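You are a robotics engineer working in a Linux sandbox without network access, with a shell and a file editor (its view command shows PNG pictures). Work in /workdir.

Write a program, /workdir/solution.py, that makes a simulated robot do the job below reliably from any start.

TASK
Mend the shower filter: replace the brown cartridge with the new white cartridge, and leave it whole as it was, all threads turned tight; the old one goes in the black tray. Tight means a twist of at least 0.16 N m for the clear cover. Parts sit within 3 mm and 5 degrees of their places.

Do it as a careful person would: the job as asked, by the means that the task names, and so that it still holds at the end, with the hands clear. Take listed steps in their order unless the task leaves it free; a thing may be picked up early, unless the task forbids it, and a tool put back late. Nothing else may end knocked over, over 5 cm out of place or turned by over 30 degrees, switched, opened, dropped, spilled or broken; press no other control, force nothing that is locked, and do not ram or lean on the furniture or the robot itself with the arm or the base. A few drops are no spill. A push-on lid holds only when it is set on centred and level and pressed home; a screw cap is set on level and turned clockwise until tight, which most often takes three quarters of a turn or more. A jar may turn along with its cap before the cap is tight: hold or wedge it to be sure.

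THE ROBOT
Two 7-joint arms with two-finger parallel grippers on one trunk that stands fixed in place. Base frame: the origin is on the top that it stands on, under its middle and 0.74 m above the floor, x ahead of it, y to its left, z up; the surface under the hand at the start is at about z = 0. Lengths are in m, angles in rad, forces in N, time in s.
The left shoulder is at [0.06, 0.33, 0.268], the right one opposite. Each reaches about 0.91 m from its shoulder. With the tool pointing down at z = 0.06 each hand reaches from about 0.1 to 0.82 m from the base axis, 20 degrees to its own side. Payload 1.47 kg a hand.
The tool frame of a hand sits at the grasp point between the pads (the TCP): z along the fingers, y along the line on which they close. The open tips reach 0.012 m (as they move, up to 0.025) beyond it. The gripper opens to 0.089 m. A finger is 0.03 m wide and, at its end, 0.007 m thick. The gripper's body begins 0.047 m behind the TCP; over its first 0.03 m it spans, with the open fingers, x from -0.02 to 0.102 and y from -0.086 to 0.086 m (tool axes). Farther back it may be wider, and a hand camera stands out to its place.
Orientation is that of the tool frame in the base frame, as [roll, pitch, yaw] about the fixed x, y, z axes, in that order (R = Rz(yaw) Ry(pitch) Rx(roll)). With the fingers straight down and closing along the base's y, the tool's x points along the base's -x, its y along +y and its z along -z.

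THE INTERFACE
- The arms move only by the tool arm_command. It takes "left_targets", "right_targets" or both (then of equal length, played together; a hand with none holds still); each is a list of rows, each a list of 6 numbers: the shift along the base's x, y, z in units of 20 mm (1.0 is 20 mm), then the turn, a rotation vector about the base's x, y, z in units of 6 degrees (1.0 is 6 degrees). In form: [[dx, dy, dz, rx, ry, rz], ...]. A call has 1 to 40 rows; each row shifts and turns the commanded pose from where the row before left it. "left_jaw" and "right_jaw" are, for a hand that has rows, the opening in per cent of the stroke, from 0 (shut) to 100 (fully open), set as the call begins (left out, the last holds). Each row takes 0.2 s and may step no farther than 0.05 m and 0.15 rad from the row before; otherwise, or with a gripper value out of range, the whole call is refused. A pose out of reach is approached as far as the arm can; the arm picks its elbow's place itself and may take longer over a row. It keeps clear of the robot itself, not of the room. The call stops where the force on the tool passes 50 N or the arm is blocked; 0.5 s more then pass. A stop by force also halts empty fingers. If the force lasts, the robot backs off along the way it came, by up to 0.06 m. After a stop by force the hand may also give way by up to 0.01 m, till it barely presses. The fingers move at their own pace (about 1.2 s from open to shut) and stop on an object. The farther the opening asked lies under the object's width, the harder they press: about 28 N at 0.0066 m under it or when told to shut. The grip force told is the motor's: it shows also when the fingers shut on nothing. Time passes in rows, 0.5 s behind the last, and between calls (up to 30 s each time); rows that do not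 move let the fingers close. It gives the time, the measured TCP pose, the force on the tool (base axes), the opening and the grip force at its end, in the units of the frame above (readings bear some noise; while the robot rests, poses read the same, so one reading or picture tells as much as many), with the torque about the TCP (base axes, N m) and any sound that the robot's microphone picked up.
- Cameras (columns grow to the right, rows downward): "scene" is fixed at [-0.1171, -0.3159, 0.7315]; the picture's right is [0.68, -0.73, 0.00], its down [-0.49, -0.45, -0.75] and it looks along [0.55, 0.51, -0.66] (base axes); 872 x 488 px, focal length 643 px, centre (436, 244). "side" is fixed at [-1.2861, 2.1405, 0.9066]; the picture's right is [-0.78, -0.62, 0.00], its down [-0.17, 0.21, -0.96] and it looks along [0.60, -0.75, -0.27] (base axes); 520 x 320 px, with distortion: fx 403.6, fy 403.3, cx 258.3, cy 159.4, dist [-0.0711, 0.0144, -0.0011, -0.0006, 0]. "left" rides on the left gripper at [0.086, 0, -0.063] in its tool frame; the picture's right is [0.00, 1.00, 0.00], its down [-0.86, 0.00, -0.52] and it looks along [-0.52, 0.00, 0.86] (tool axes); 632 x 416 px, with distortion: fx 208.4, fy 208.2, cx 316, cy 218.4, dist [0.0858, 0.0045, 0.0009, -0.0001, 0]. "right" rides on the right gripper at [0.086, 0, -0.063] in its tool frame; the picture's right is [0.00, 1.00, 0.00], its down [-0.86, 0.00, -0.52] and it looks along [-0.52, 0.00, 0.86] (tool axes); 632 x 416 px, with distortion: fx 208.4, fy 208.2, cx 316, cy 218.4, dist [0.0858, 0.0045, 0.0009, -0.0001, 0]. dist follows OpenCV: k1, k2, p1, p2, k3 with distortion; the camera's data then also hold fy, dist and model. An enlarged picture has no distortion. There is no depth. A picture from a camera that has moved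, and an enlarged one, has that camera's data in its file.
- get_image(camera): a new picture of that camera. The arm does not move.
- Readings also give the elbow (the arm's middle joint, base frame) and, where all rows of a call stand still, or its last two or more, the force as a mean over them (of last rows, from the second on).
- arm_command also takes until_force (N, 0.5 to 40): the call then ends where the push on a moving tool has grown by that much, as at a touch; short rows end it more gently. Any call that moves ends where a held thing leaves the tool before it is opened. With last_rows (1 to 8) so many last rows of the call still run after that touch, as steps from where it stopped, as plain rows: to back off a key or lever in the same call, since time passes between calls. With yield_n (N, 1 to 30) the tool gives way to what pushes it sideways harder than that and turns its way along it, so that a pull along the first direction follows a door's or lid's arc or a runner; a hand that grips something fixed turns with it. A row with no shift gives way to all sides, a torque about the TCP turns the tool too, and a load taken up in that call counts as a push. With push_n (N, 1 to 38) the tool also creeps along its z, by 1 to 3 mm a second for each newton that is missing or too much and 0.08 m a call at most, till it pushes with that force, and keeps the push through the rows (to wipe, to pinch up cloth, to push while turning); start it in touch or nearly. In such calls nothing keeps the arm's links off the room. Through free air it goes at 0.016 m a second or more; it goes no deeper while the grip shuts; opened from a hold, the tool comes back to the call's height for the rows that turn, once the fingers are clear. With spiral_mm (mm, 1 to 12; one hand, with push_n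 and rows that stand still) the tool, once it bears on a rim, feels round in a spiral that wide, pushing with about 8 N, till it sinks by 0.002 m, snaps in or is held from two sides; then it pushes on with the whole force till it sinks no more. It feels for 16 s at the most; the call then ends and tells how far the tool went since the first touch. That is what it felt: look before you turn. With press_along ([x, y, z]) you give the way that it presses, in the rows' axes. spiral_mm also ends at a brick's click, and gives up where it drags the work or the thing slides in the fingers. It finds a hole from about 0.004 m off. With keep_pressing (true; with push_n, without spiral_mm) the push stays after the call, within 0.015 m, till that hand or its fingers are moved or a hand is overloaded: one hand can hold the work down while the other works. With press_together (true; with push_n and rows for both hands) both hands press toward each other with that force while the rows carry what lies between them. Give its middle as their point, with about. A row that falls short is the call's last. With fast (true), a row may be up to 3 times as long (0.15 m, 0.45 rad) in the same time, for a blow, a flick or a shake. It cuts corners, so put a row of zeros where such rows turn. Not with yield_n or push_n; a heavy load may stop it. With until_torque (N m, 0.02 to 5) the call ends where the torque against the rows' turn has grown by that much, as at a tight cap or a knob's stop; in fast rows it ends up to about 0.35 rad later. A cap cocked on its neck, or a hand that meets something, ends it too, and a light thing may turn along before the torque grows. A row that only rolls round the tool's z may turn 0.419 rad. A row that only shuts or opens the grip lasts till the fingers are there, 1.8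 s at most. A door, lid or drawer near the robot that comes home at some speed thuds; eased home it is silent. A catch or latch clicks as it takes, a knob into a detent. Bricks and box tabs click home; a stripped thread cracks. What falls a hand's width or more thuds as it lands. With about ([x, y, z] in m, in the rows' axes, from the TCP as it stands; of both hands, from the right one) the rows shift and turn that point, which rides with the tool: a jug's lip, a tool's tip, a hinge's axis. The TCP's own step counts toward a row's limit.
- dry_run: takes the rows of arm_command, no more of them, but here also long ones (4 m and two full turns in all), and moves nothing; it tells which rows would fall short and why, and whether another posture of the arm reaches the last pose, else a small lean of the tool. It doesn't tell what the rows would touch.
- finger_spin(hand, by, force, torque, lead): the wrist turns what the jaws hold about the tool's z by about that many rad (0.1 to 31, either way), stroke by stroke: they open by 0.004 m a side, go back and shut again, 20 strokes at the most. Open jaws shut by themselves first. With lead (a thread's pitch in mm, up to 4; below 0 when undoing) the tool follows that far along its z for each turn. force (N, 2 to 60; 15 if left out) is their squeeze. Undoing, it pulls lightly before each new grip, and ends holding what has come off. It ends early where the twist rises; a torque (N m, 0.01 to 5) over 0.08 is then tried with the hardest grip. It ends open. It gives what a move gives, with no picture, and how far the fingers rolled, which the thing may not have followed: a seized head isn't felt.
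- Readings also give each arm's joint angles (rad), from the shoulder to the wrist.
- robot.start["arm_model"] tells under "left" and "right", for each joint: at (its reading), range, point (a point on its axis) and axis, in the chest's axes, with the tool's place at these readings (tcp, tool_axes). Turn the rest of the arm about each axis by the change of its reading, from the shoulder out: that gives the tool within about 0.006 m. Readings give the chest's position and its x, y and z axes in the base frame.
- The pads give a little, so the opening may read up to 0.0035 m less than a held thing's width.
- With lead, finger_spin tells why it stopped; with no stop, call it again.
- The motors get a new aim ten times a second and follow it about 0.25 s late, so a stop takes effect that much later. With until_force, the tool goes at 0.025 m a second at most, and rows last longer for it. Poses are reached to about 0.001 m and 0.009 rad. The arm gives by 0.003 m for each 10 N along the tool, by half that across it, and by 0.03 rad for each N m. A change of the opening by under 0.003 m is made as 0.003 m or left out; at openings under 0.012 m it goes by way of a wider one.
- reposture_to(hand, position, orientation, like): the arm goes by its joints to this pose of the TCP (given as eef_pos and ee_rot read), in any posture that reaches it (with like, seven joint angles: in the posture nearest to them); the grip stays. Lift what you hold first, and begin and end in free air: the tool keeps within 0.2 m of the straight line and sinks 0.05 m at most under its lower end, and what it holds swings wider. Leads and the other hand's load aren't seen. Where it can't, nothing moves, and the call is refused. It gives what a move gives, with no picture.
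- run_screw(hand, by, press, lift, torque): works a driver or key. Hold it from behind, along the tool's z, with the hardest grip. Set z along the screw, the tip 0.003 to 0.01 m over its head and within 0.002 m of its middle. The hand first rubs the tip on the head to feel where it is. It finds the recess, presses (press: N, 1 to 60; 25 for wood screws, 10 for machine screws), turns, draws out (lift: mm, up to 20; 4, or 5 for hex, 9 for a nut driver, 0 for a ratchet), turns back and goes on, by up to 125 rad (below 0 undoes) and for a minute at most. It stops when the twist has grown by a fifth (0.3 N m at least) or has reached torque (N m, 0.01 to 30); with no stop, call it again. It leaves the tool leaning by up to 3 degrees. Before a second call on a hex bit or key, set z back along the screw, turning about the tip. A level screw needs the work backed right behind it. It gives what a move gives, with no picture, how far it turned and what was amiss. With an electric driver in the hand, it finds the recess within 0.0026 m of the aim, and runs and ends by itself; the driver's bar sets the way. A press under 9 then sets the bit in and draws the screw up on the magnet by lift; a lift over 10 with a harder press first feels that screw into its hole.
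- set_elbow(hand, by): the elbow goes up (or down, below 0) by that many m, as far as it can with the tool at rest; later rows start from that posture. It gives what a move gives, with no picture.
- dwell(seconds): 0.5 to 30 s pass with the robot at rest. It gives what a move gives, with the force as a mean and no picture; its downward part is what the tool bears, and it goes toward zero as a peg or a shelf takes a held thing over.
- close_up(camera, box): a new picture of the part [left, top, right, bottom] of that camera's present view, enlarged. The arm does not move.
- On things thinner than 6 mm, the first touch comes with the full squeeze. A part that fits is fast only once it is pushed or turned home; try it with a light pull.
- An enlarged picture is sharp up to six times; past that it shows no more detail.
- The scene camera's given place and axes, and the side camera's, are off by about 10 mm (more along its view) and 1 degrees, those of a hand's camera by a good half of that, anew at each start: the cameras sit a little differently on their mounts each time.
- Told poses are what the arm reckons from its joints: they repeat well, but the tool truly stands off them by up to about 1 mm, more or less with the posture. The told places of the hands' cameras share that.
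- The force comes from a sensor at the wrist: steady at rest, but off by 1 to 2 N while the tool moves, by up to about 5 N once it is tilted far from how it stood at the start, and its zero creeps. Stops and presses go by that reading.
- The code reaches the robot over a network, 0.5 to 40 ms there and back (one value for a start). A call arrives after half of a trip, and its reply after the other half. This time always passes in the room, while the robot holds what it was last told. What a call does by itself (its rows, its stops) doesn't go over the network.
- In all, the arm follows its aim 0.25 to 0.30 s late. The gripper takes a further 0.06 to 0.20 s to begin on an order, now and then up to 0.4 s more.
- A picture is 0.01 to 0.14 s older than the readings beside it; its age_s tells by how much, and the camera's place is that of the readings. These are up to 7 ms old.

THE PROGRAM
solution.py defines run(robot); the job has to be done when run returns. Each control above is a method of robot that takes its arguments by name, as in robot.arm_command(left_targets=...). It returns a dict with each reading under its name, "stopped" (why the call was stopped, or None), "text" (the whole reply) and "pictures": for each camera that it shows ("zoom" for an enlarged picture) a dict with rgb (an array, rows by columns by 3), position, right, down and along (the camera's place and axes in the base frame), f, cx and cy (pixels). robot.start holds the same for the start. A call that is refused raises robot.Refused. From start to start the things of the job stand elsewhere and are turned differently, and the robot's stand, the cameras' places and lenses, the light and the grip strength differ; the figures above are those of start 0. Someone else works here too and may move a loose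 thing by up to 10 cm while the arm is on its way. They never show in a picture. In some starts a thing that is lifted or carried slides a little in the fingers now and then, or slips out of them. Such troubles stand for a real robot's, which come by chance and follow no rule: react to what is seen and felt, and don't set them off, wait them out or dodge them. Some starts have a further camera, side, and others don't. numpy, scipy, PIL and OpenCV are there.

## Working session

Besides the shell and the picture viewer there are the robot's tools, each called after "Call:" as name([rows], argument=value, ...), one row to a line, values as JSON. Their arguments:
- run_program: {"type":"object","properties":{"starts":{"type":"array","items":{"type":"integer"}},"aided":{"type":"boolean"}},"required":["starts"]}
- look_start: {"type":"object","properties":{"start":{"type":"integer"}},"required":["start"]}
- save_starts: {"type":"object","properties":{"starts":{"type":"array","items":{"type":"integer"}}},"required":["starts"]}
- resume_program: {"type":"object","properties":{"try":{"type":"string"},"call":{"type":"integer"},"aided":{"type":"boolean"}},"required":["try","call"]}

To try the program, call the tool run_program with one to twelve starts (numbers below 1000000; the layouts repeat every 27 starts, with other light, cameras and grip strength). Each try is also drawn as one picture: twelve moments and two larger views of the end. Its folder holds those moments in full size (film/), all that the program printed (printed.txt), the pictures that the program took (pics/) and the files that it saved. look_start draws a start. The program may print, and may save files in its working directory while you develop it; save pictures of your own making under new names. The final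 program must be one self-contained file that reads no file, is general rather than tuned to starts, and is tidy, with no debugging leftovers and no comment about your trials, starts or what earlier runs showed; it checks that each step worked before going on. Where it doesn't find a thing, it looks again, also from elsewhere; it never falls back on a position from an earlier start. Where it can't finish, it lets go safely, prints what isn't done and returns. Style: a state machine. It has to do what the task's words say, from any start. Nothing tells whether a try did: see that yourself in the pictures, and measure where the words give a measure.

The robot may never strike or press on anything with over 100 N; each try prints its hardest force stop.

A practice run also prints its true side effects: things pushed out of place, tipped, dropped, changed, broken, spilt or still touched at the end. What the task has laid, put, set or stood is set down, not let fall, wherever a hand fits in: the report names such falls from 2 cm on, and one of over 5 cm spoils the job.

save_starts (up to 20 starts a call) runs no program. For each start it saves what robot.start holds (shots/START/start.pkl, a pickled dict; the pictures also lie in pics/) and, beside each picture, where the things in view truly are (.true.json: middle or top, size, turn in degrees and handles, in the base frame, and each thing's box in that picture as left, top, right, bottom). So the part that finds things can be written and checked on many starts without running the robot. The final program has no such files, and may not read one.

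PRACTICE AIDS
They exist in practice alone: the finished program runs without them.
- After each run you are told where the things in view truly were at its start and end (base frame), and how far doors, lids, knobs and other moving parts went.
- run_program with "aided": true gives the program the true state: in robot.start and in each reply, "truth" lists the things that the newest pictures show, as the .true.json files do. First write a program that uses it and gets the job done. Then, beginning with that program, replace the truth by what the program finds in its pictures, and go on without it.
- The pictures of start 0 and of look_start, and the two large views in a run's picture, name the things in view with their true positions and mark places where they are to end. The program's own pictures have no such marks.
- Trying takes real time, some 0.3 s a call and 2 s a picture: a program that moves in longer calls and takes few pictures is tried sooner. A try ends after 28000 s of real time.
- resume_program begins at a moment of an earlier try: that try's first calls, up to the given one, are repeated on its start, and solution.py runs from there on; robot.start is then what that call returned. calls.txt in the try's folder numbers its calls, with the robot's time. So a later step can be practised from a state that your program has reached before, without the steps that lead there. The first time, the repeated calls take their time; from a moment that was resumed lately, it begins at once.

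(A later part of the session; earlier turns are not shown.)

```bash
cd /workdir; python3 -c "
import json,pickle,glob
for s in range(27):
    T={}
    for f in glob.glob(f'shots/{s}/pics/*.true.json'):
        j=json.load(open(f))
        for t in (j if isinstance(j,list) else j['things']):
            T[t['name']]=t
    d=pickle.load(open(f'shots/{s}/start.pkl','rb'))
    print('---',s,d['left_eef_pos'],d['right_eef_pos'],d['chest position'],list(d['pictures']), d['pictures']['scene']['position'])
    for n,t in sorted(T.items()):
        print('  ',{k:v for k,v in t.items() if k!='box'})
" | head -150
```

```text
--- 0 [0.4359, 0.3978, 0.3262] [0.523, -0.0146, 0.303] [0.0002, -0.0001, 0.2679] ['scene', 'right', 'left', 'side'] [-0.1171 -0.3159  0.7315]
   {'name': 'black tray', 'centre': [0.348, -0.063, 0.011], 'size': [0.13, 0.16, 0.022], 'yaw': -57.0, 'tilt': 0, 'foot_top_z': [0.0, 0.022]}
   {'name': 'brown cartridge', 'centre': [0.373, 0.172, 0.061], 'size': [0.04, 0.04, 0.097], 'yaw': -86.0, 'tilt': 0, 'foot_top_z': [0.012, 0.109]}
   {'name': 'clear cover', 'centre': [0.373, 0.172, 0.078], 'size': [0.058, 0.058, 0.085], 'yaw': -86.0, 'tilt': 0, 'foot_top_z': [0.035, 0.12]}
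   {'name': 'shower filter body', 'centre': [0.373, 0.172, 0.024], 'size': [0.098, 0.058, 0.047], 'yaw': -86.0, 'tilt': 0, 'foot_top_z': [0.0, 0.047]}
   {'name': 'shower filter leaflet', 'centre': [0.598, 0.224, 0.133], 'size': [0.42, 0.193, 0.265], 'yaw': -89.0, 'tilt': 0, 'foot_top_z': [0.0, 0.265]}
   {'name': 'spares tray', 'centre': [0.316, 0.377, 0.008], 'size': [0.21, 0.225, 0.016], 'yaw': -84.0, 'tilt': 0, 'foot_top_z': [0.0, 0.016]}
   {'name': 'steel sieve', 'centre': [0.373, 0.172, 0.087], 'size': [0.04, 0.04, 0.01], 'yaw': -86.0, 'tilt': 0, 'foot_top_z': [0.082, 0.092]}
   {'name': 'white cartridge', 'centre': [0.29, 0.33, 0.054], 'size': [0.04, 0.04, 0.097], 'yaw': -84.0, 'tilt': 0, 'foot_top_z': [0.005, 0.102]}
--- 1 [0.4354, 0.1586, 0.2823] [0.4162, -0.2005, 0.2803] [0.0002, -0.0001, 0.2681] ['scene', 'right', 'left', 'side'] [0.7959 0.5309 0.6944]
   {'name': 'black tray', 'centre': [0.458, 0.118, 0.011], 'size': [0.13, 0.16, 0.022], 'yaw': 50.0, 'tilt': 0, 'foot_top_z': [0.0, 0.022]}
   {'name': 'brown cartridge', 'centre': [0.551, -0.084, 0.061], 'size': [0.04, 0.04, 0.097], 'yaw': 95.0, 'tilt': 0, 'foot_top_z': [0.012, 0.109]}
   {'name': 'clear cover', 'centre': [0.551, -0.084, 0.078], 'size': [0.058, 0.058, 0.085], 'yaw': 95.0, 'tilt': 0, 'foot_top_z': [0.035, 0.12]}
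   {'name': 'red seal', 'centre': [0.551, -0.084, 0.097], 'size': [0.027, 0.027, 0.01], 'yaw': 95.0, 'tilt': 0, 'foot_top_z': [0.092, 0.102]}
   {'name': 'shower filter body', 'centre': [0.551, -0.084, 0.024], 'size': [0.098, 0.058, 0.047], 'yaw': 95.0, 'tilt': 0, 'foot_top_z': [0.0, 0.047]}
   {'name': 'shower filter leaflet', 'centre': [0.188, 0.018, 0.133], 'size': [0.42, 0.193, 0.265], 'yaw': 91.0, 'tilt': 0, 'foot_top_z': [0.0, 0.265]}
   {'name': 'spares tray', 'centre': [0.436, -0.263, 0.008], 'size': [0.21, 0.225, 0.016], 'yaw': 91.0, 'tilt': 0, 'foot_top_z': [0.0, 0.016]}
   {'name': 'steel sieve', 'centre': [0.551, -0.084, 0.087], 'size': [0.04, 0.04, 0.01], 'yaw': 95.0, 'tilt': 0, 'foot_top_z': [0.082, 0.092]}
   {'name': 'white cartridge', 'centre': [0.465, -0.217, 0.054], 'size': [0.04, 0.04, 0.097], 'yaw': 91.0, 'tilt': 0, 'foot_top_z': [0.005, 0.102]}
--- 2 [0.357, 0.2945, 0.3628] [0.4627, 0.0139, 0.2748] [-0.0, -0.0, 0.268] ['scene', 'right', 'left', 'side'] [-0.219  -0.4272  1.1126]
   {'name': 'black tray', 'centre': [0.212, -0.059, 0.011], 'size': [0.13, 0.16, 0.022], 'yaw': -76.0, 'tilt': 0, 'foot_top_z': [0.0, 0.022]}
   {'name': 'brown cartridge', 'centre': [0.346, 0.134, 0.061], 'size': [0.04, 0.04, 0.097], 'yaw': -95.0, 'tilt': 0, 'foot_top_z': [0.012, 0.109]}
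   {'name': 'clear cover', 'centre': [0.346, 0.134, 0.078], 'size': [0.058, 0.058, 0.085], 'yaw': -95.0, 'tilt': 0, 'foot_top_z': [0.035, 0.12]}
   {'name': 'shower filter body', 'centre': [0.346, 0.134, 0.024], 'size': [0.098, 0.058, 0.047], 'yaw': -95.0, 'tilt': 0, 'foot_top_z': [0.0, 0.047]}
   {'name': 'shower filter leaflet', 'centre': [0.537, 0.023, 0.133], 'size': [0.42, 0.193, 0.265], 'yaw': -85.0, 'tilt': 0, 'foot_top_z': [0.0, 0.265]}
   {'name': 'spares tray', 'centre': [0.271, 0.324, 0.008], 'size': [0.21, 0.225, 0.016], 'yaw': -90.0, 'tilt': 0, 'foot_top_z': [0.0, 0.016]}
   {'name': 'steel sieve', 'centre': [0.346, 0.134, 0.087], 'size': [0.04, 0.04, 0.01], 'yaw': -95.0, 'tilt': 0, 'foot_top_z': [0.082, 0.092]}
   {'name': 'white cartridge', 'centre': [0.241, 0.279, 0.054], 'size': [0.04, 0.04, 0.097], 'yaw': -90.0, 'tilt': 0, 'foot_top_z': [0.005, 0.102]}
--- 3 [0.3241, 0.3307, 0.3612] [0.4622, -0.0209, 0.3494] [-0.0, 0.0001, 0.268] ['scene', 'right', 'left', 'side'] [-0.309  -0.2656  0.6625]
   {'name': 'black tray', 'centre': [0.257, -0.085, 0.011], 'size': [0.13, 0.16, 0.022], 'yaw': -95.0, 'tilt': 0, 'foot_top_z': [0.0, 0.022]}
   {'name': 'brown cartridge', 'centre': [0.223, 0.12, 0.061], 'size': [0.04, 0.04, 0.097], 'yaw': -95.0, 'tilt': 0, 'foot_top_z': [0.012, 0.109]}
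   {'name': 'clear cover', 'centre': [0.223, 0.12, 0.078], 'size': [0.058, 0.058, 0.085], 'yaw': -95.0, 'tilt': 0, 'foot_top_z': [0.035, 0.12]}
   {'name': 'red seal', 'centre': [0.223, 0.12, 0.097], 'size': [0.027, 0.027, 0.01], 'yaw': -95.0, 'tilt': 0, 'foot_top_z': [0.092, 0.102]}
   {'name': 'shower filter body', 'centre': [0.223, 0.12, 0.024], 'size': [0.098, 0.058, 0.047], 'yaw': -95.0, 'tilt': 0, 'foot_top_z': [0.0, 0.047]}
   {'name': 'shower filter leaflet', 'centre': [0.552, 0.143, 0.133], 'size': [0.42, 0.193, 0.265], 'yaw': -101.0, 'tilt': 0, 'foot_top_z': [0.0, 0.265]}
   {'name': 'spares tray', 'centre': [0.267, 0.309, 0.008], 'size': [0.21, 0.225, 0.016], 'yaw': -94.0, 'tilt': 0, 'foot_top_z': [0.0, 0.016]}
   {'name': 'steel sieve', 'centre': [0.223, 0.12, 0.087], 'size': [0.04, 0.04, 0.01], 'yaw': -95.0, 'tilt': 0, 'foot_top_z': [0.082, 0.092]}
   {'name': 'white cartridge', 'centre': [0.234, 0.266, 0.054], 'size': [0.04, 0.04, 0.097], 'yaw': -94.0, 'tilt': 0, 'foot_top_z': [0.005, 0.102]}
--- 4 [0.3543, 0.3861, 0.3242] [0.463, 0.0009, 0.3264] [0.0001, 0.0001, 0.268] ['scene', 'right', 'left', 'side'] [-0.2257 -0.2708  0.7086]
   {'name': 'black tray', 'centre': [0.231, -0.105, 0.011], 'size': [0.13, 0.16, 0.022], 'yaw': -77.0, 'tilt': 0, 'foot_top_z': [0.0, 0.022]}
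   {'name': 'brown cartridge', 'centre': [0.296, 0.112, 0.061], 'size': [0.04, 0.04, 0.097], 'yaw': -69.0, 'tilt': 0, 'foot_top_z': [0.012, 0.109]}
   {'name': 'clear cover', 'centre': [0.296, 0.112, 0.078], 'size': [0.058, 0.058, 0.085], 'yaw': -69.0, 'tilt': 0, 'foot_top_z': [0.035, 0.12]}
   {'name': 'red seal', 'centre': [0.296, 0.112, 0.097], 'size': [0.027, 0.027, 0.01], 'yaw': -69.0, 'tilt': 0, 'foot_top_z': [0.092, 0.102]}
   {'name': 'shower filter body', 'centre': [0.296, 0.112, 0.024], 'size': [0.098, 0.058, 0.047], 'yaw': -69.0, 'tilt': 0, 'foot_top_z': [0.0, 0.047]}
   {'name': 'shower filter leaflet', 'centre': [0.548, 0.14, 0.133], 'size': [0.42, 0.193, 0.265], 'yaw': -100.0, 'tilt': 0, 'foot_top_z': [0.0, 0.265]}
   {'name': 'spares tray', 'centre': [0.274, 0.312, 0.008], 'size': [0.21, 0.225, 0.016], 'yaw': -87.0, 'tilt': 0, 'foot_top_z': [0.0, 0.016]}
   {'name': 'steel sieve', 'centre': [0.296, 0.112, 0.087], 'size': [0.04, 0.04, 0.01], 'yaw': -69.0, 'tilt': 0, 'foot_top_z': [0.082, 0.092]}
   {'name': 'toy boat', 'centre': [0.2, 0.65, 0.018], 'size': [0.06, 0.028, 0.035], 'yaw': -20.0, 'tilt': 0, 'foot_top_z': [0.0, 0.035]}
   {'name': 'white cartridge', 'centre': [0.246, 0.266, 0.054], 'size': [0.04, 0.04, 0.097], 'yaw': -87.0, 'tilt': 0, 'foot_top_z': [0.005, 0.102]}
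--- 5 [0.394, 0.2416, 0.2747] [0.3821, -0.0876, 0.3417] [-0.0, 0.0001, 0.2678] ['scene', 'right', 'left', 'side'] [ 0.0011 -0.8939  0.8374]
   {'name': 'black tray', 'centre': [0.306, -0.107, 0.011], 'size': [0.13, 0.16, 0.022], 'yaw': -89.0, 'tilt': 0, 'foot_top_z': [0.0, 0.022]}
   {'name': 'brown cartridge', 'centre': [0.2, 0.045, 0.061], 'size': [0.04, 0.04, 0.097], 'yaw': -119.0, 'tilt': 0, 'foot_top_z': [0.012, 0.109]}
   {'name': 'clear cover', 'centre': [0.2, 0.045, 0.078], 'size': [0.058, 0.058, 0.085], 'yaw': -119.0, 'tilt': 0, 'foot_top_z': [0.035, 0.12]}
   {'name': 'red seal', 'centre': [0.2, 0.045, 0.097], 'size': [0.027, 0.027, 0.01], 'yaw': -119.0, 'tilt': 0, 'foot_top_z': [0.092, 0.102]}
   {'name': 'shower filter body', 'centre': [0.2, 0.045, 0.024], 'size': [0.098, 0.058, 0.047], 'yaw': -119.0, 'tilt': 0, 'foot_top_z': [0.0, 0.047]}
   {'name': 'shower filter leaflet', 'centre': [0.595, 0.005, 0.133], 'size': [0.42, 0.193, 0.265], 'yaw': -83.0, 'tilt': 0, 'foot_top_z': [0.0, 0.265]}
   {'name': 'spares tray', 'centre': [0.315, 0.237, 0.008], 'size': [0.21, 0.225, 0.016], 'yaw': -84.0, 'tilt': 0, 'foot_top_z': [0.0, 0.016]}
   {'name': 'steel sieve', 'centre': [0.2, 0.045, 0.087], 'size': [0.04, 0.04, 0.01], 'yaw': -119.0, 'tilt': 0, 'foot_top_z': [0.082, 0.092]}
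   {'name': 'white cartridge', 'centre': [0.29, 0.189, 0.054], 'size': [0.04, 0.04, 0.097], 'yaw': -84.0, 'tilt': 0, 'foot_top_z': [0.005, 0.102]}
--- 6 [0.3735, 0.2731, 0.3119] [0.5079, -0.0584, 0.2657] [0.0001, 0.0, 0.268] ['scene', 'right', 'left', 'side'] [-0.0786  0.4517  0.7556]
   {'name': 'black tray', 'centre': [0.26, -0.075, 0.011], 'size': [0.13, 0.16, 0.022], 'yaw': -62.0, 'tilt': 0, 'foot_top_z': [0.0, 0.022]}
   {'name': 'brown cartridge', 'centre': [0.31, 0.095, 0.061], 'size': [0.04, 0.04, 0.097], 'yaw': -74.0, 'tilt': 0, 'foot_top_z': [0.012, 0.109]}
   {'name': 'clear cover', 'centre': [0.31, 0.095, 0.078], 'size': [0.058, 0.058, 0.085], 'yaw': -74.0, 'tilt': 0, 'foot_top_z': [0.035, 0.12]}
   {'name': 'red seal', 'centre': [0.31, 0.095, 0.097], 'size': [0.027, 0.027, 0.01], 'yaw': -74.0, 'tilt': 0, 'foot_top_z': [0.092, 0.102]}
   {'name': 'shower filter body', 'centre': [0.31, 0.095, 0.024], 'size': [0.098, 0.058, 0.047], 'yaw': -74.0, 'tilt': 0, 'foot_top_z': [0.0, 0.047]}
   {'name': 'shower filter leaflet', 'centre': [0.538, 0.122, 0.133], 'size': [0.42, 0.193, 0.265], 'yaw': -85.0, 'tilt': 0, 'foot_top_z': [0.0, 0.265]}
   {'name': 'spares tray', 'centre': [0.27, 0.314, 0.008], 'size': [0.21, 0.225, 0.016], 'yaw': -86.0, 'tilt': 0, 'foot_top_z': [0.0, 0.016]}
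   {'name': 'steel sieve', 'centre': [0.31, 0.095, 0.087], 'size': [0.04, 0.04, 0.01], 'yaw': -74.0, 'tilt': 0, 'foot_top_z': [0.082, 0.092]}
   {'name': 'white cartridge', 'centre': [0.243, 0.267, 0.054], 'size': [0.04, 0.04, 0.097], 'yaw': -86.0, 'tilt': 0, 'foot_top_z': [0.005, 0.102]}
--- 7 [0.3817, 0.4614, 0.3005] [0.4547, 0.0896, 0.2681] [0.0, -0.0001, 0.2679] ['scene', 'right', 'left', 'side'] [-0.0068  0.6958  0.7186]
   {'name': 'black tray', 'centre': [0.281, -0.075, 0.011], 'size': [0.13, 0.16, 0.022], 'yaw': -99.0, 'tilt': 0, 'foot_top_z': [0.0, 0.022]}
   {'name': 'brown cartridge', 'centre': [0.297, 0.176, 0.061], 'size': [0.04, 0.04, 0.097], 'yaw': -47.0, 'tilt': 0, 'foot_top_z': [0.012, 0.109]}
   {'name': 'clear cover', 'centre': [0.297, 0.176, 0.078], 'size': [0.058, 0.058, 0.085], 'yaw': -47.0, 'tilt': 0, 'foot_top_z': [0.035, 0.12]}
   {'name': 'red seal', 'centre': [0.297, 0.176, 0.097], 'size': [0.027, 0.027, 0.01], 'yaw': -47.0, 'tilt': 0, 'foot_top_z': [0.092, 0.102]}
   {'name': 'shower filter body', 'centre': [0.297, 0.176, 0.024], 'size': [0.098, 0.058, 0.047], 'yaw': -47.0, 'tilt': 0, 'foot_top_z': [0.0, 0.047]}
   {'name': 'shower filter leaflet', 'centre': [0.598, 0.169, 0.133], 'size': [0.42, 0.193, 0.265], 'yaw': -83.0, 'tilt': 0, 'foot_top_z': [0.0, 0.265]}
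   {'name': 'spares tray', 'centre': [0.317, 0.375, 0.008], 'size': [0.21, 0.225, 0.016], 'yaw': -94.0, 'tilt': 0, 'foot_top_z': [0.0, 0.016]}
   {'name': 'steel sieve', 'centre': [0.297, 0.176, 0.087], 'size': [0.04, 0.04, 0.01], 'yaw': -47.0, 'tilt': 0, 'foot_top_z': [0.082, 0.092]}
   {'name': 'toy boat', 'centre': [0.25, 0.7, 0.018], 'size': [0.06, 0.028, 0.035], 'yaw': -20.0, 'tilt': 0, 'foot_top_z': [0.0, 0.035]}
   {'name': 'white cartridge', 'centre': [0.284, 0.332, 0.054], 'size': [0.04, 0.04, 0.097], 'yaw': -94.0, 'tilt': 0, 'foot_top_z': [0.005, 0.102]}
--- 8 [0.4163, 0.4874, 0.296] [0.4628, -0.0038, 0.3009] [0.0001, 0.0002, 0.268] ['scene', 'right', 'left', 'side'] [-0.1617 -0.386   1.1022]
   {'name': 'black tray', 'centre': [0.28, -0.059, 0.011], 'size': [0.13, 0.16, 0.022], 'yaw': -107.0, 'tilt': 0, 'foot_top_z': [0.0, 0.022]}
   {'name': 'brown cartridge', 'centre': [0.381, 0.186, 0.061], 'size': [0.04, 0.04, 0.097], 'yaw': -139.0, 'tilt': 0, 'foot_top_z': [0.012, 0.109]}
   {'name': 'clear cover', 'centre': [0.381, 0.186, 0.078], 'size': [0.058, 0.058, 0.085], 'yaw': -139.0, 'tilt': 0, 'foot_top_z': [0.035, 0.12]}
   {'name': 'red seal', 'centre': [0.381, 0.186, 0.097], 'size': [0.027, 0.027, 0.01], 'yaw': -139.0, 'tilt': 0, 'foot_top_z': [0.092, 0.102]}
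   {'name': 'shower filter body', 'centre': [0.381, 0.186, 0.024], 'size': [0.098, 0.058, 0.047], 'yaw': -139.0, 'tilt': 0, 'foot_top_z': [0.0, 0.047]}
   {'name': 'shower filter leaflet', 'centre': [0.593, 0.181, 0.133], 'size': [0.42, 0.193, 0.265], 'yaw': -101.0, 'tilt': 0, 'foot_top_z': [0.0, 0.265]}
   {'name': 'spares tray', 'centre': [0.321, 0.379, 0.008], 'size': [0.21, 0.225, 0.016], 'yaw': -95.0, 'tilt': 0, 'foot_top_z': [0.0, 0.016]}
   {'name': 'steel sieve', 'centre': [0.381, 0.186, 0.087], 'size': [0.04, 0.04, 0.01], 'yaw': -139.0, 'tilt': 0, 'foot_top_z': [0.082, 0.092]}
   {'name': 'toy boat', 'centre': [0.25, 0.7, 0.018], 'size': [0.06, 0.028, 0.035], 'yaw': -20.0, 'tilt': 0, 'foot_top_z': [0.0, 0.035]}
   {'name': 'white cartridge', 'centre': [0.287, 0.337, 0.054], 'size': [0.04, 0.04, 0.097], 'yaw': -95.0, 'tilt': 0, 'foot_top_z': [0.005, 0.102]}
--- 9 [0.4143, 0.4269, 0.3228] [0.3896, 0.0341, 0.3632] [0.0001, 0.0001, 0.2679] ['scene', 'right', 'left', 'side'] [-0.1411 -0.2579  0.8062]
   {'name': 'black tray', 'centre': [0.301, -0.06, 0.011], 'size': [0.13, 0.16, 0.022], 'yaw': -109.0, 'tilt': 0, 'foot_top_z': [0.0, 0.022]}
   {'name': 'brown cartridge', 'centre': [0.202, 0.123, 0.061], 'size': [0.04, 0.04, 0.097], 'yaw': -124.0, 'tilt': 0, 'foot_top_z': [0.012, 0.109]}
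   {'name': 'clear cover', 'centre': [0.202, 0.123, 0.078], 'size': [0.058, 0.058, 0.085], 'yaw': -124.0, 'tilt': 0, 'foot_top_z': [0.035, 0.12]}
   {'name': 'red seal', 'centre': [0.202, 0.123, 0.097], 'size': [0.027, 0.027, 0.01], 'yaw': -124.0, 'tilt': 0, 'foot_top_z': [0.092, 0.102]}
   {'name': 'shower filter body', 'centre': [0.202, 0.124, 0.024], 'size': [0.098, 0.058, 0.047], 'yaw': -124.0, 'tilt': 0, 'foot_top_z': [0.0, 0.047]}
   {'name': 'shower filter leaflet', 'centre': [0.57, 0.201, 0.133], 'size': [0.42, 0.193, 0.265], 'yaw': -88.0, 'tilt': 0, 'foot_top_z': [0.0, 0.265]}
   {'name': 'spares tray', 'centre': [0.324, 0.375, 0.008], 'size': [0.21, 0.225, 0.016], 'yaw': -94.0, 'tilt': 0, 'foot_top_z': [0.0, 0.016]}
   {'name': 'steel sieve', 'centre': [0.202, 0.123, 0.087], 'size': [0.04, 0.04, 0.01], 'yaw': -124.0, 'tilt': 0, 'foot_top_z': [0.082, 0.092]}
   {'name': 'toy boat', 'centre': [0.25, 0.7, 0.018], 'size': [0.06, 0.028, 0.035], 'yaw': -20.0, 'tilt': 0, 'foot_top_z': [0.0, 0.035]}
   {'name': 'white cartridge', 'centre': [0.292, 0.332, 0.054], 'size': [0.04, 0.04, 0.097], 'yaw': -94.0, 'tilt': 0, 'foot_top_z': [0.005, 0.102]}
--- 10 [0.3566, 0.1619, 0.3192] [0.4415, -0.1386, 0.2702] [0.0001, 0.0, 0.2681] ['scene', 'right', 'left', 'side'] [ 0.9226 -0.4708  0.5774]
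   {'name': 'black tray', 'centre': [0.508, 0.252, 0.011], 'size': [0.13, 0.16, 0.022], 'yaw': 65.0, 'tilt': 0, 'foot_top_z': [0.0, 0.022]}
   {'name': 'brown cartridge', 'centre': [0.523, 0.03, 0.061], 'size': [0.04, 0.04, 0.097], 'yaw': 107.0, 'tilt': 0, 'foot_top_z': [0.012, 0.109]}
   {'name': 'clear cover', 'centre': [0.523, 0.03, 0.078], 'size': [0.058, 0.058, 0.085], 'yaw': 107.0, 'tilt': 0, 'foot_top_z': [0.035, 0.12]}
   {'name': 'red seal', 'centre': [0.523, 0.03, 0.097], 'size': [0.027, 0.027, 0.01], 'yaw': 107.0, 'tilt': 0, 'foot_top_z': [0.092, 0.102]}
   {'name': 'shower filter body', 'centre': [0.523, 0.03, 0.024], 'size': [0.098, 0.058, 0.047], 'yaw': 107.0, 'tilt': 0, 'foot_top_z': [0.0, 0.047]}
   {'name': 'shower filter leaflet', 'centre': [0.185, 0.022, 0.133], 'size': [0.42, 0.193, 0.265], 'yaw': 89.0, 'tilt': 0, 'foot_top_z': [0.0, 0.265]}
   {'name': 'spares tray', 'centre': [0.432, -0.177, 0.008], 'size': [0.21, 0.225, 0.016], 'yaw': 84.0, 'tilt': 0, 'foot_top_z': [0.0, 0.016]}
   {'name': 'steel sieve', 'centre': [0.523, 0.03, 0.087], 'size': [0.04, 0.04, 0.01], 'yaw': 107.0, 'tilt': 0, 'foot_top_z': [0.082, 0.092]}
   {'name': 'white cartridge', 'centre': [0.467, -0.136, 0.054], 'size': [0.04, 0.04, 0.097], 'yaw': 84.0, 'tilt': 0, 'foot_top_z': [0.005, 0.102]}
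--- 11 [0.3457, 0.4191, 0.3342] [0.4625, 0.0183, 0.3097] [-0.0002, -0.0, 0.2681] ['scene', 'right', 'left', 'side'] [-0.0832 -0.2556  0.8072]
   {'name': 'black tray', 'centre': [0.33, -0.074, 0.011], 'size': [0.13, 0.16, 0.022], 'yaw': -108.0, 'tilt': 0, 'foot_top_z': [0.0, 0.022]}
   {'name': 'brown cartridge', 'centre': [0.3, 0.172, 0.061], 'size': [0.04, 0.04, 0.097], 'yaw': -38.0, 'tilt': 0, 'foot_top_z': [0.012, 0.109]}
   {'name': 'clear cover', 'centre': [0.3, 0.172, 0.078], 'size': [0.058, 0.058, 0.085], 'yaw': -38.0, 'tilt': 0, 'foot_top_z': [0.035, 0.12]}
   {'name': 'red seal', 'centre': [0.3, 0.172, 0.097], 'size': [0.027, 0.027, 0.01], 'yaw': -38.0, 'tilt': 0, 'foot_top_z': [0.092, 0.102]}
   {'name': 'shower filter body', 'centre': [0.3, 0.172, 0.024], 'size': [0.098, 0.058, 0.047], 'yaw': -38.0, 'tilt': 0, 'foot_top_z': [0.0, 0.047]}
   {'name': 'shower filter leaflet', 'centre': [0.582, 0.179, 0.133], 'size': [0.42, 0.193, 0.265], 'yaw': -85.0, 'tilt': 0, 'foot_top_z': [0.0, 0.265]}
   {'name': 'spares tray', 'centre': [0.314, 0.376, 0.008], 'size': [0.21, 0.225, 0.016], 'yaw': -89.0, 'tilt': 0, 'foot_top_z': [0.0, 0.016]}
   {'name': 'steel sieve', 'centre': [0.3, 0.172, 0.087], 'size': [0.04, 0.04, 0.01], 'yaw': -38.0, 'tilt': 0, 'foot_top_z': [0.082, 0.092]}
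   {'name': 'toy boat', 'centre': [0.25, 0.7, 0.018], 'size': [0.06, 0.028, 0.035], 'yaw': -20.0, 'tilt': 0, 'foot_top_z': [0.0, 0.035]}
   {'name': 'white cartridge', 'centre': [0.285, 0.331, 0.054], 'size': [0.04, 0.04, 0.097], 'yaw': -89.0, 'tilt': 0, 'foot_top_z': [0.005, 0.102]}
--- 12 [0.3635, 0.2859, 0.3686] [0.4608, -0.0393, 0.2677] [-0.0001, -0.0001, 0.268] ['scene', 'right', 'left', 'side'] [ 0.7881 -0.052   0.7565]
   {'name': 'black tray', 'centre': [0.346, -0.064, 0.011], 'size': [0.13, 0.16, 0.022], 'yaw': -63.0, 'tilt': 0, 'foot_top_z': [0.0, 0.022]}
   {'name': 'brown cartridge', 'centre': [0.413, 0.141, 0.061], 'size': [0.04, 0.04, 0.097], 'yaw': -94.0, 'tilt': 0, 'foot_top_z': [0.012, 0.109]}
   {'name': 'clear cover', 'centre': [0.413, 0.141, 0.078], 'size': [0.058, 0.058, 0.085], 'yaw': -94.0, 'tilt': 0, 'foot_top_z': [0.035, 0.12]}
   {'name': 'red seal', 'centre': [0.413, 0.141, 0.097], 'size': [0.027, 0.027, 0.01], 'yaw': -94.0, 'tilt': 0, 'foot_top_z': [0.092, 0.102]}
   {'name': 'shower filter body', 'centre': [0.413, 0.141, 0.024], 'size': [0.098, 0.058, 0.047], 'yaw': -94.0, 'tilt': 0, 'foot_top_z': [0.0, 0.047]}
   {'name': 'shower filter leaflet', 'centre': [0.583, 0.084, 0.133], 'size': [0.42, 0.193, 0.265], 'yaw': -86.0, 'tilt': 0, 'foot_top_z': [0.0, 0.265]}
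   {'name': 'spares tray', 'centre': [0.319, 0.355, 0.008], 'size': [0.21, 0.225, 0.016], 'yaw': -89.0, 'tilt': 0, 'foot_top_z': [0.0, 0.016]}
   {'name': 'steel sieve', 'centre': [0.413, 0.141, 0.087], 'size': [0.04, 0.04, 0.01], 'yaw': -94.0, 'tilt': 0, 'foot_top_z': [0.082, 0.092]}
   {'name': 'white cartridge', 'centre': [0.29, 0.309, 0.054], 'size': [0.04, 0.04, 0.097], 'yaw': -89.0, 'tilt': 0, 'foot_top_z': [0.005, 0.102]}
--- 13 [0.3496, 0.3035, 0.3593] [0.3784, -0.1003, 0.3231] [-0.0002, 0.0001, 0.268] ['scene', 'right', 'left', 'side'] [0.7162 0.4484 0.6741]
   {'name': 'black tray', 'centre': [0.309, -0.078, 0.011], 'size': [0.13, 0.16, 0.022], 'yaw': -109.0, 'tilt': 0, 'foot_top_z': [0.0, 0.022]}
   {'name': 'brown cartridge', 'centre': [0.396, 0.09, 0.061], 'size': [0.04, 0.04, 0.097], 'yaw': -64.0, 'tilt': 0, 'foot_top_z': [0.012, 0.109]}
   {'name': 'clear cover', 'centre': [0.396, 0.09, 0.078], 'size': [0.058, 0.058, 0.085], 'yaw': -64.0, 'tilt': 0, 'foot_top_z': [0.035, 0.12]}
   {'name': 'red seal', 'centre': [0.396, 0.09, 0.097], 'size': [0.027, 0.027, 0.01], 'yaw': -64.0, 'tilt': 0, 'foot_top_z': [0.092, 0.102]}
   {'name': 'shower filter body', 'centre': [0.396, 0.09, 0.024], 'size': [0.098, 0.058, 0.047], 'yaw': -64.0, 'tilt': 0, 'foot_top_z': [0.0, 0.047]}
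   {'name': 'shower filter leaflet', 'centre': [0.589, 0.076, 0.133], 'size': [0.42, 0.193, 0.265], 'yaw': -90.0, 'tilt': 0, 'foot_top_z': [0.0, 0.265]}
   {'name': 'spares tray', 'centre': [0.33, 0.27, 0.008], 'size': [0.21, 0.225, 0.016], 'yaw': -90.0, 'tilt': 0, 'foot_top_z': [0.0, 0.016]}
   {'name': 'steel sieve', 'centre': [0.396, 0.09, 0.087], 'size': [0.04, 0.04, 0.01], 'yaw': -64.0, 'tilt': 0, 'foot_top_z': [0.082, 0.092]}
   {'name': 'white cartridge', 'centre': [0.3, 0.225, 0.054], 'size': [0.04, 0.04, 0.097], 'yaw': -90.0, 'tilt': 0, 'foot_top_z': [0.005, 0.102]}
--- 14 [0.3919, 0.2462, 0.3063] [0.3872, -0.059, 0.3016] [0.0001, 0.0, 0.268] ['scene', 'right', 'left', 'side'] [-0.1147  0.4427  0.7274]
   {'name': 'black tray', 'centre': [0.259, -0.103, 0.011], 'size': [0.13, 0.16, 0.022], 'yaw': -84.0, 'tilt': 0, 'foot_top_z': [0.0, 0.022]}
   {'name': 'brown cartridge', 'centre': [0.255, 0.062, 0.061], 'size': [0.04, 0.04, 0.097], 'yaw': -133.0, 'tilt': 0, 'foot_top_z': [0.012, 0.109]}
   {'name': 'clear cover', 'centre': [0.255, 0.062, 0.078], 'size': [0.058, 0.058, 0.085], 'yaw': -133.0, 'tilt': 0, 'foot_top_z': [0.035, 0.12]}
   {'name': 'red seal', 'centre': [0.255, 0.062, 0.097], 'size': [0.027, 0.027, 0.01], 'yaw': -133.0, 'tilt': 0, 'foot_top_z': [0.092, 0.102]}
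   {'name': 'shower filter body', 'centre': [0.255, 0.062, 0.024], 'size': [0.098, 0.058, 0.047], 'yaw': -133.0, 'tilt': 0, 'foot_top_z': [0.0, 0.047]}
   {'name': 'shower filter leaflet', 'centre': [0.586, 0.109, 0.133], 'size': [0.42, 0.193, 0.265], 'yaw': -83.0, 'tilt': 0, 'foot_top_z': [0.0, 0.265]}Traceback (most recent call last):
  File "<string>", line 12, in <module>
    print('  ',{k:v for k,v in t.items() if k!='box'})
    ~~~~~^^^^^^^^^^^^^^^^^^^^^^^^^^^^^^^^^^^^^^^^^^^^^
BrokenPipeError: [Errno 32] Broken pipe
```

```bash
mkdir -p /workdir/dev; cd /workdir; cat > dev/common.py <<'E'
import json,pickle,glob
import numpy as np
def truth(s):
    T={}
    for f in glob.glob(f'/workdir/shots/{s}/pics/*.true.json'):
        for t in json.load(open(f))['things']:
            if 'centre' in t: T[t['name']]=t
    return T
def start(s): return pickle.load(open(f'/workdir/shots/{s}/start.pkl','rb'))
E
python3 -c "
import sys; sys.path.insert(0,'dev')
from common import *
std={'black tray','brown cartridge','clear cover','red seal','shower filter body','shower filter leaflet','spares tray','steel sieve','white cartridge'}
sizes={}
for s in range(27):
    T=truth(s); d=start(s)
    f=lambda n:'%6.3f %6.3f %4d'%(*T[n]['centre'][:2],T[n]['yaw']) if n in T else '   none'
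    print('%2d'%s,'B',f('shower filter body'),'W',f('white cartridge'),'S',f('spares tray'),'K',f('black tray'),'L',f('shower filter leaflet'),np.round(d['pictures']['scene']['position'],2),int(d['pictures']['scene']['f']),'side' in d['pictures'],[(n,T[n]['centre'][:2]) for n in T if n not in std])
    for n in T: sizes.setdefault(n,set()).add((tuple(T[n]['size']),tuple(T[n]['foot_top_z'])))
print(sizes)
import cv2
ims=[cv2.resize(start(s)['pictures']['scene']['rgb'],(654,366),interpolation=cv2.INTER_AREA) for s in range(27)]
for k in range(3):
    M=np.vstack([np.hstack(ims[k*9+r*3:k*9+r*3+3]) for r in range(3)])
    cv2.imwrite(f'dev/m{k}.png',M[...,::-1])
"
```

```text
 0 B  0.373  0.172  -86 W  0.290  0.330  -84 S  0.316  0.377  -84 K  0.348 -0.063  -57 L  0.598  0.224  -89 [-0.12 -0.32  0.73] 642 True []
 1 B  0.551 -0.084   95 W  0.465 -0.217   91 S  0.436 -0.263   91 K  0.458  0.118   50 L  0.188  0.018   91 [0.8  0.53 0.69] 670 True []
 2 B  0.346  0.134  -95 W  0.241  0.279  -90 S  0.271  0.324  -90 K  0.212 -0.059  -76 L  0.537  0.023  -85 [-0.22 -0.43  1.11] 670 True []
 3 B  0.223  0.120  -95 W  0.234  0.266  -94 S  0.267  0.309  -94 K  0.257 -0.085  -95 L  0.552  0.143 -101 [-0.31 -0.27  0.66] 662 True []
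 4 B  0.296  0.112  -69 W  0.246  0.266  -87 S  0.274  0.312  -87 K  0.231 -0.105  -77 L  0.548  0.140 -100 [-0.23 -0.27  0.71] 600 True [('toy boat', [0.2, 0.65])]
 5 B  0.200  0.045 -119 W  0.290  0.189  -84 S  0.315  0.237  -84 K  0.306 -0.107  -89 L  0.595  0.005  -83 [ 0.   -0.89  0.84] 670 True []
 6 B  0.310  0.095  -74 W  0.243  0.267  -86 S  0.270  0.314  -86 K  0.260 -0.075  -62 L  0.538  0.122  -85 [-0.08  0.45  0.76] 651 True []
 7 B  0.297  0.176  -47 W  0.284  0.332  -94 S  0.317  0.375  -94 K  0.281 -0.075  -99 L  0.598  0.169  -83 [-0.01  0.7   0.72] 670 True [('toy boat', [0.25, 0.7])]
 8 B  0.381  0.186 -139 W  0.287  0.337  -95 S  0.321  0.379  -95 K  0.280 -0.059 -107 L  0.593  0.181 -101 [-0.16 -0.39  1.1 ] 670 True [('toy boat', [0.25, 0.7])]
 9 B  0.202  0.124 -124 W  0.292  0.332  -94 S  0.324  0.375  -94 K  0.301 -0.060 -109 L  0.570  0.201  -88 [-0.14 -0.26  0.81] 615 True [('toy boat', [0.25, 0.7])]
10 B  0.523  0.030  107 W  0.467 -0.136   84 S  0.432 -0.177   84 K  0.508  0.252   65 L  0.185  0.022   89 [ 0.92 -0.47  0.58] 670 True []
11 B  0.300  0.172  -38 W  0.285  0.331  -89 S  0.314  0.376  -89 K  0.330 -0.074 -108 L  0.582  0.179  -85 [-0.08 -0.26  0.81] 614 True [('toy boat', [0.25, 0.7])]
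12 B  0.413  0.141  -94 W  0.290  0.309  -89 S  0.319  0.355  -89 K  0.346 -0.064  -63 L  0.583  0.084  -86 [ 0.79 -0.05  0.76] 616 True []
13 B  0.396  0.090  -64 W  0.300  0.225  -90 S  0.330  0.270  -90 K  0.309 -0.078 -109 L  0.589  0.076  -90 [0.72 0.45 0.67] 579 True []
14 B  0.255  0.062 -133 W  0.297  0.216  -82 S  0.320  0.265  -82 K  0.259 -0.103  -84 L  0.586  0.109  -83 [-0.11  0.44  0.73] 670 True []
15 B  0.222  0.146  -88 W  0.299  0.306  -83 S  0.323  0.354  -83 K  0.234 -0.048 -117 L  0.577  0.069  -91 [ 0.1  -0.54  0.58] 670 True [('toy boat', [0.25, 0.7])]
16 B  0.202  0.121  -53 W  0.280  0.287  -98 S  0.316  0.327  -98 K  0.332 -0.076  -79 L  0.591  0.237  -95 [-0.1  -0.33  0.79] 618 True []
17 B  0.392  0.151  -93 W  0.288  0.283  -92 S  0.319  0.327  -92 K  0.303 -0.057  -78 L  0.584  0.151  -80 [0.73 0.23 0.77] 596 True []
18 B  0.288  0.112  -66 W  0.302  0.333  -91 S  0.332  0.378  -91 K  0.331 -0.066  -72 L  0.576  0.057  -91 [-0.29 -0.37  1.07] 670 True []
19 B  0.325  0.125  -71 W  0.289  0.283  -92 S  0.321  0.327  -92 K  0.343 -0.061  -78 L  0.599  0.217  -79 [ 0.19 -0.51  0.65] 658 True []
20 B  0.404  0.112  -82 W  0.288  0.306  -87 S  0.316  0.352  -87 K  0.297 -0.062  -98 L  0.587  0.226  -85 [0.04 0.68 0.69] 670 True []
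21 B  0.267  0.132 -116 W  0.293  0.311  -88 S  0.322  0.356  -88 K  0.254 -0.065  -75 L  0.591  0.220  -98 [-0.44 -0.41  0.97] 670 True []
22 B  0.224  0.105 -124 W  0.247  0.276  -85 S  0.273  0.324  -85 K  0.210 -0.078  -62 L  0.554  0.062  -95 [-0.2  -0.19  0.83] 532 True [('toy boat', [0.2, 0.65])]
23 B  0.503  0.093   64 W  0.468 -0.084   83 S  0.433 -0.125   83 K  0.487  0.317   58 L  0.181  0.025   91 [ 0.67 -0.39  0.79] 670 True []
24 B  0.232  0.117 -111 W  0.232  0.264  -89 S  0.261  0.310  -89 K  0.221 -0.052  -80 L  0.551  0.095  -98 [-0.14 -0.16  0.8 ] 555 True [('toy boat', [0.2, 0.65])]
25 B  0.231  0.117  -41 W  0.291  0.301  -82 S  0.314  0.349  -82 K  0.280 -0.052 -118 L  0.595  0.216  -85 [-0.   -0.28  0.82] 556 True [('toy boat', [0.25, 0.7])]
26 B  0.202  0.118  -81 W  0.250  0.275  -90 S  0.280  0.320  -90 K  0.288 -0.111 -102 L  0.538  0.197  -97 [-0.15 -0.25  0.85] 596 True [('toy boat', [0.2, 0.65])]
{'shower filter body': {((0.098, 0.058, 0.047), (0.0, 0.047))}, 'white cartridge': {((0.04, 0.04, 0.097), (0.005, 0.102))}, 'steel sieve': {((0.04, 0.04, 0.01), (0.082, 0.092))}, 'clear cover': {((0.058, 0.058, 0.085), (0.035, 0.12))}, 'brown cartridge': {((0.04, 0.04, 0.097), (0.012, 0.109))}, 'shower filter leaflet': {((0.42, 0.193, 0.265), (0.0, 0.265))}, 'spares tray': {((0.21, 0.225, 0.016), (0.0, 0.016))}, 'black tray': {((0.13, 0.16, 0.022), (0.0, 0.022))}, 'red seal': {((0.027, 0.027, 0.01), (0.092, 0.102))}, 'toy boat': {((0.06, 0.028, 0.035), (0.0, 0.035))}}
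```

View /workdir/dev/m0.png

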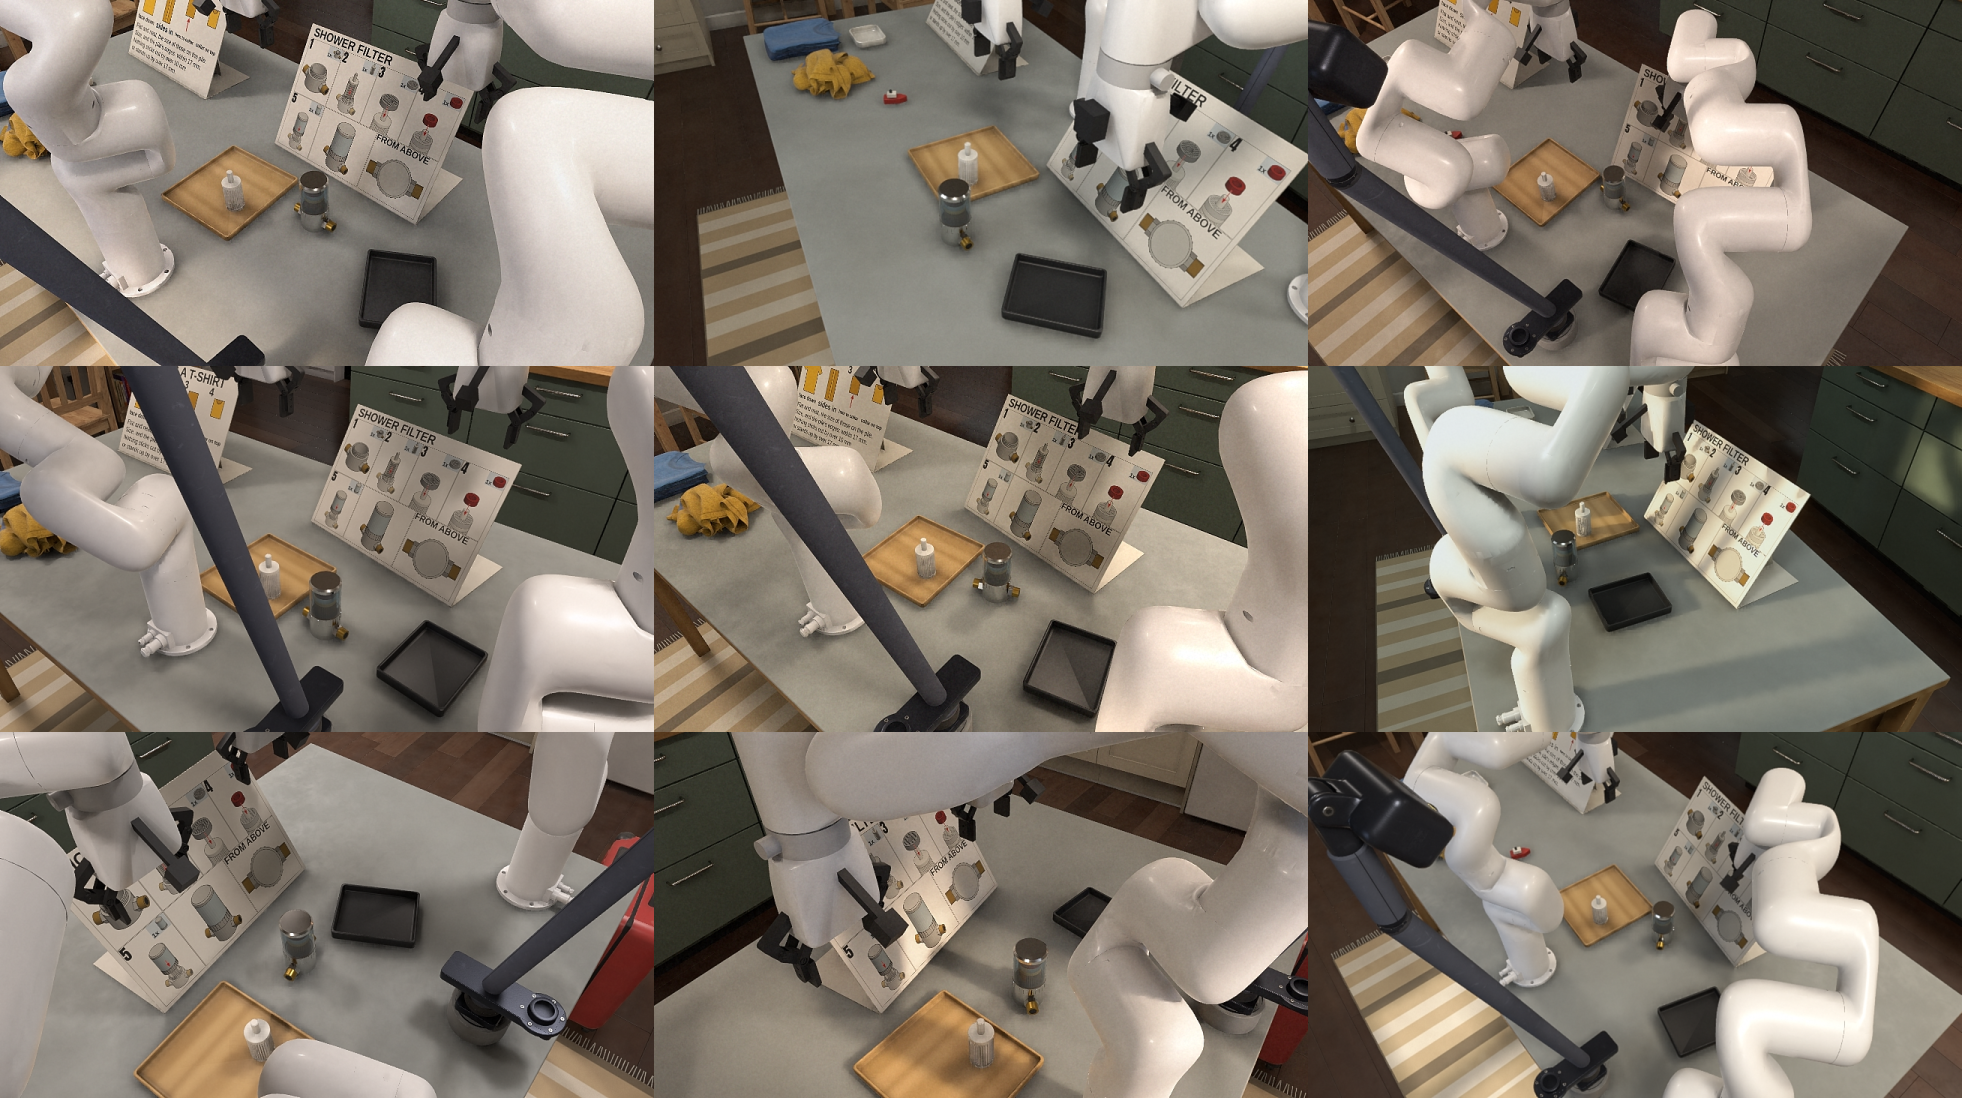

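```bash
cd /workdir; cat > solution.py <<'E'
import numpy as np, cv2
def run(robot):
    print(robot.start.get('truth'))
    for i,b in enumerate([[366,31,633,301],[385,215,460,320],[280,215,345,295],[400,50,520,170],[480,80,620,220],[366,130,490,250]]):
        r=robot.close_up(camera='scene',box=b)
        print(r['text'])
        print({k:(v if k!='rgb' else v.shape) for k,v in r['pictures']['zoom'].items()})
    r=robot.arm_command(left_targets=[[0,0,0.5,0,0,0]])
    print(r['text']); print(r.keys()); print(r['pictures'].keys())
    r=robot.dry_run(left_targets=[[0,0,0.5,0,0,0],[40,0,0,0,0,0]])
    print(r)
    print([a for a in dir(robot)])
E
```

```text
(no output)
```

Call:
run_program(starts=[0], aided=true)

```text
start 0: the program ran to its end; ended at 1 s after 8 calls; force stops 0; side effects: none; picture: runs/003_start0/film.png
truly, at the start (base frame, m): shower filter body middle [0.373, 0.172, 0.024], turned -86.0 degrees; white cartridge middle [0.29, 0.33, 0.054], turned -84.0 degrees; steel sieve middle [0.373, 0.172, 0.087], turned -86.0 degrees; clear cover middle [0.373, 0.172, 0.078], turned -86.0 degrees; brown cartridge middle [0.373, 0.172, 0.061], turned -86.0 degrees; black tray top [0.348, -0.063, 0.005], turned -57.0 degrees; shower filter leaflet middle [0.598, 0.224, 0.133], turned -89.0 degrees; spares tray middle [0.316, 0.377, 0.008], turned -84.0 degrees; black tray middle [0.348, -0.063, 0.011], turned -57.0 degrees
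truly, at the end (base frame, m): shower filter body middle [0.373, 0.172, 0.024], turned -86.0 degrees; white cartridge middle [0.29, 0.33, 0.054], turned -84.0 degrees; steel sieve middle [0.373, 0.172, 0.087], turned -86.0 degrees; clear cover middle [0.373, 0.172, 0.078], turned -86.0 degrees; brown cartridge middle [0.373, 0.172, 0.061], turned -86.0 degrees; black tray top [0.348, -0.063, 0.005], turned -57.0 degrees; shower filter leaflet middle [0.598, 0.224, 0.133], turned -89.0 degrees; black tray middle [0.348, -0.063, 0.011], turned -57.0 degrees; spares tray middle [0.316, 0.377, 0.008], turned -84.0 degrees
t_ee_rot', 'left_force', 'left_moment', 'left_grip_width', 'left_finger_force', 'left_joint angles', 'left_elbow', 'right_eef_pos', 'right_ee_rot', 'right_force', 'right_moment', 'right_grip_width', 'right_finger_force', 'right_joint angles', 'right_elbow', "left joints allow a turn about the tool's z of", 'chest position', 'chest axes', 'truth', 'pictures'])
dict_keys([])
{'stopped': None, 'text': 'left hand would fall short: row 2 (row 2: joint 7 at its end (1 is at the shoulder); short by 0.541 m and 0.0 rad; no clear posture reaches the last pose from here)', 'left hand would fall short': 'row 2 (row 2: joint 7 at its end (1 is at the shoulder); short by 0.541 m and 0.0 rad; no clear posture reaches the last pose from here)', 'truth': [{'name': 'shower filter body', 'centre': [0.373, 0.172, 0.024], 'size': [0.098, 0.058, 0.047], 'yaw': -86.0, 'tilt': 0, 'foot_top_z': [0.0, 0.047]}, {'name': 'white cartridge', 'centre': [0.29, 0.33, 0.054], 'size': [0.04, 0.04, 0.097], 'yaw': -84.0, 'tilt': 0, 'foot_top_z': [0.005, 0.102]}, {'name': 'steel sieve', 'centre': [0.373, 0.172, 0.087], 'size': [0.04, 0.04, 0.01], 'yaw': -86.0, 'tilt': 0, 'foot_top_z': [0.082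, 0.092]}, {'name': 'clear cover', 'centre': [0.373, 0.172, 0.078], 'size': [0.058, 0.058, 0.085], 'yaw': -86.0, 'tilt': 0, 'foot_top_z': [0.035, 0.12]}, {'name': 'brown cartridge', 'centre': [0.373, 0.172, 0.061], 'size': [0.04, 0.04, 0.097], 'yaw': -86.0, 'tilt': 0, 'foot_top_z': [0.012, 0.109]}, {'name': 'black tray', 'top': [0.348, -0.063, 0.005], 'size': [0.114, 0.144], 'yaw': -57.0}, {'name': 'shower filter leaflet', 'centre': [0.598, 0.224, 0.133], 'size': [0.42, 0.193, 0.265], 'yaw': -89.0, 'tilt': 0, 'foot_top_z': [0.0, 0.265]}, {'name': 'black tray', 'centre': [0.348, -0.063, 0.011], 'size': [0.13, 0.16, 0.022], 'yaw': -57.0, 'tilt': 0, 'foot_top_z': [0.0, 0.022]}, {'name': 'spares tray', 'centre': [0.316, 0.377, 0.008], 'size': [0.21, 0.225, 0.016], 'yaw': -84.0, 'tilt': 0, 'foot_top_z': [0.0, 0.016]}], 'pictures': {}}
['Refused', '__class__', '__copy__', '__deepcopy__', '__delattr__', '__dict__', '__dir__', '__doc__', '__eq__', '__firstlineno__', '__format__', '__ge__', '__getattr__', '__getattribute__', '__getstate__', '__gt__', '__hash__', '__init__', '__init_subclass__', '__le__', '__lt__', '__module__', '__ne__', '__new__', '__reduce__', '__reduce_ex__', '__repr__', '__setattr__', '__sizeof__', '__static_attributes__', '__str__', '__subclasshook__', '__weakref__', '_answer', '_n', 'start']
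```

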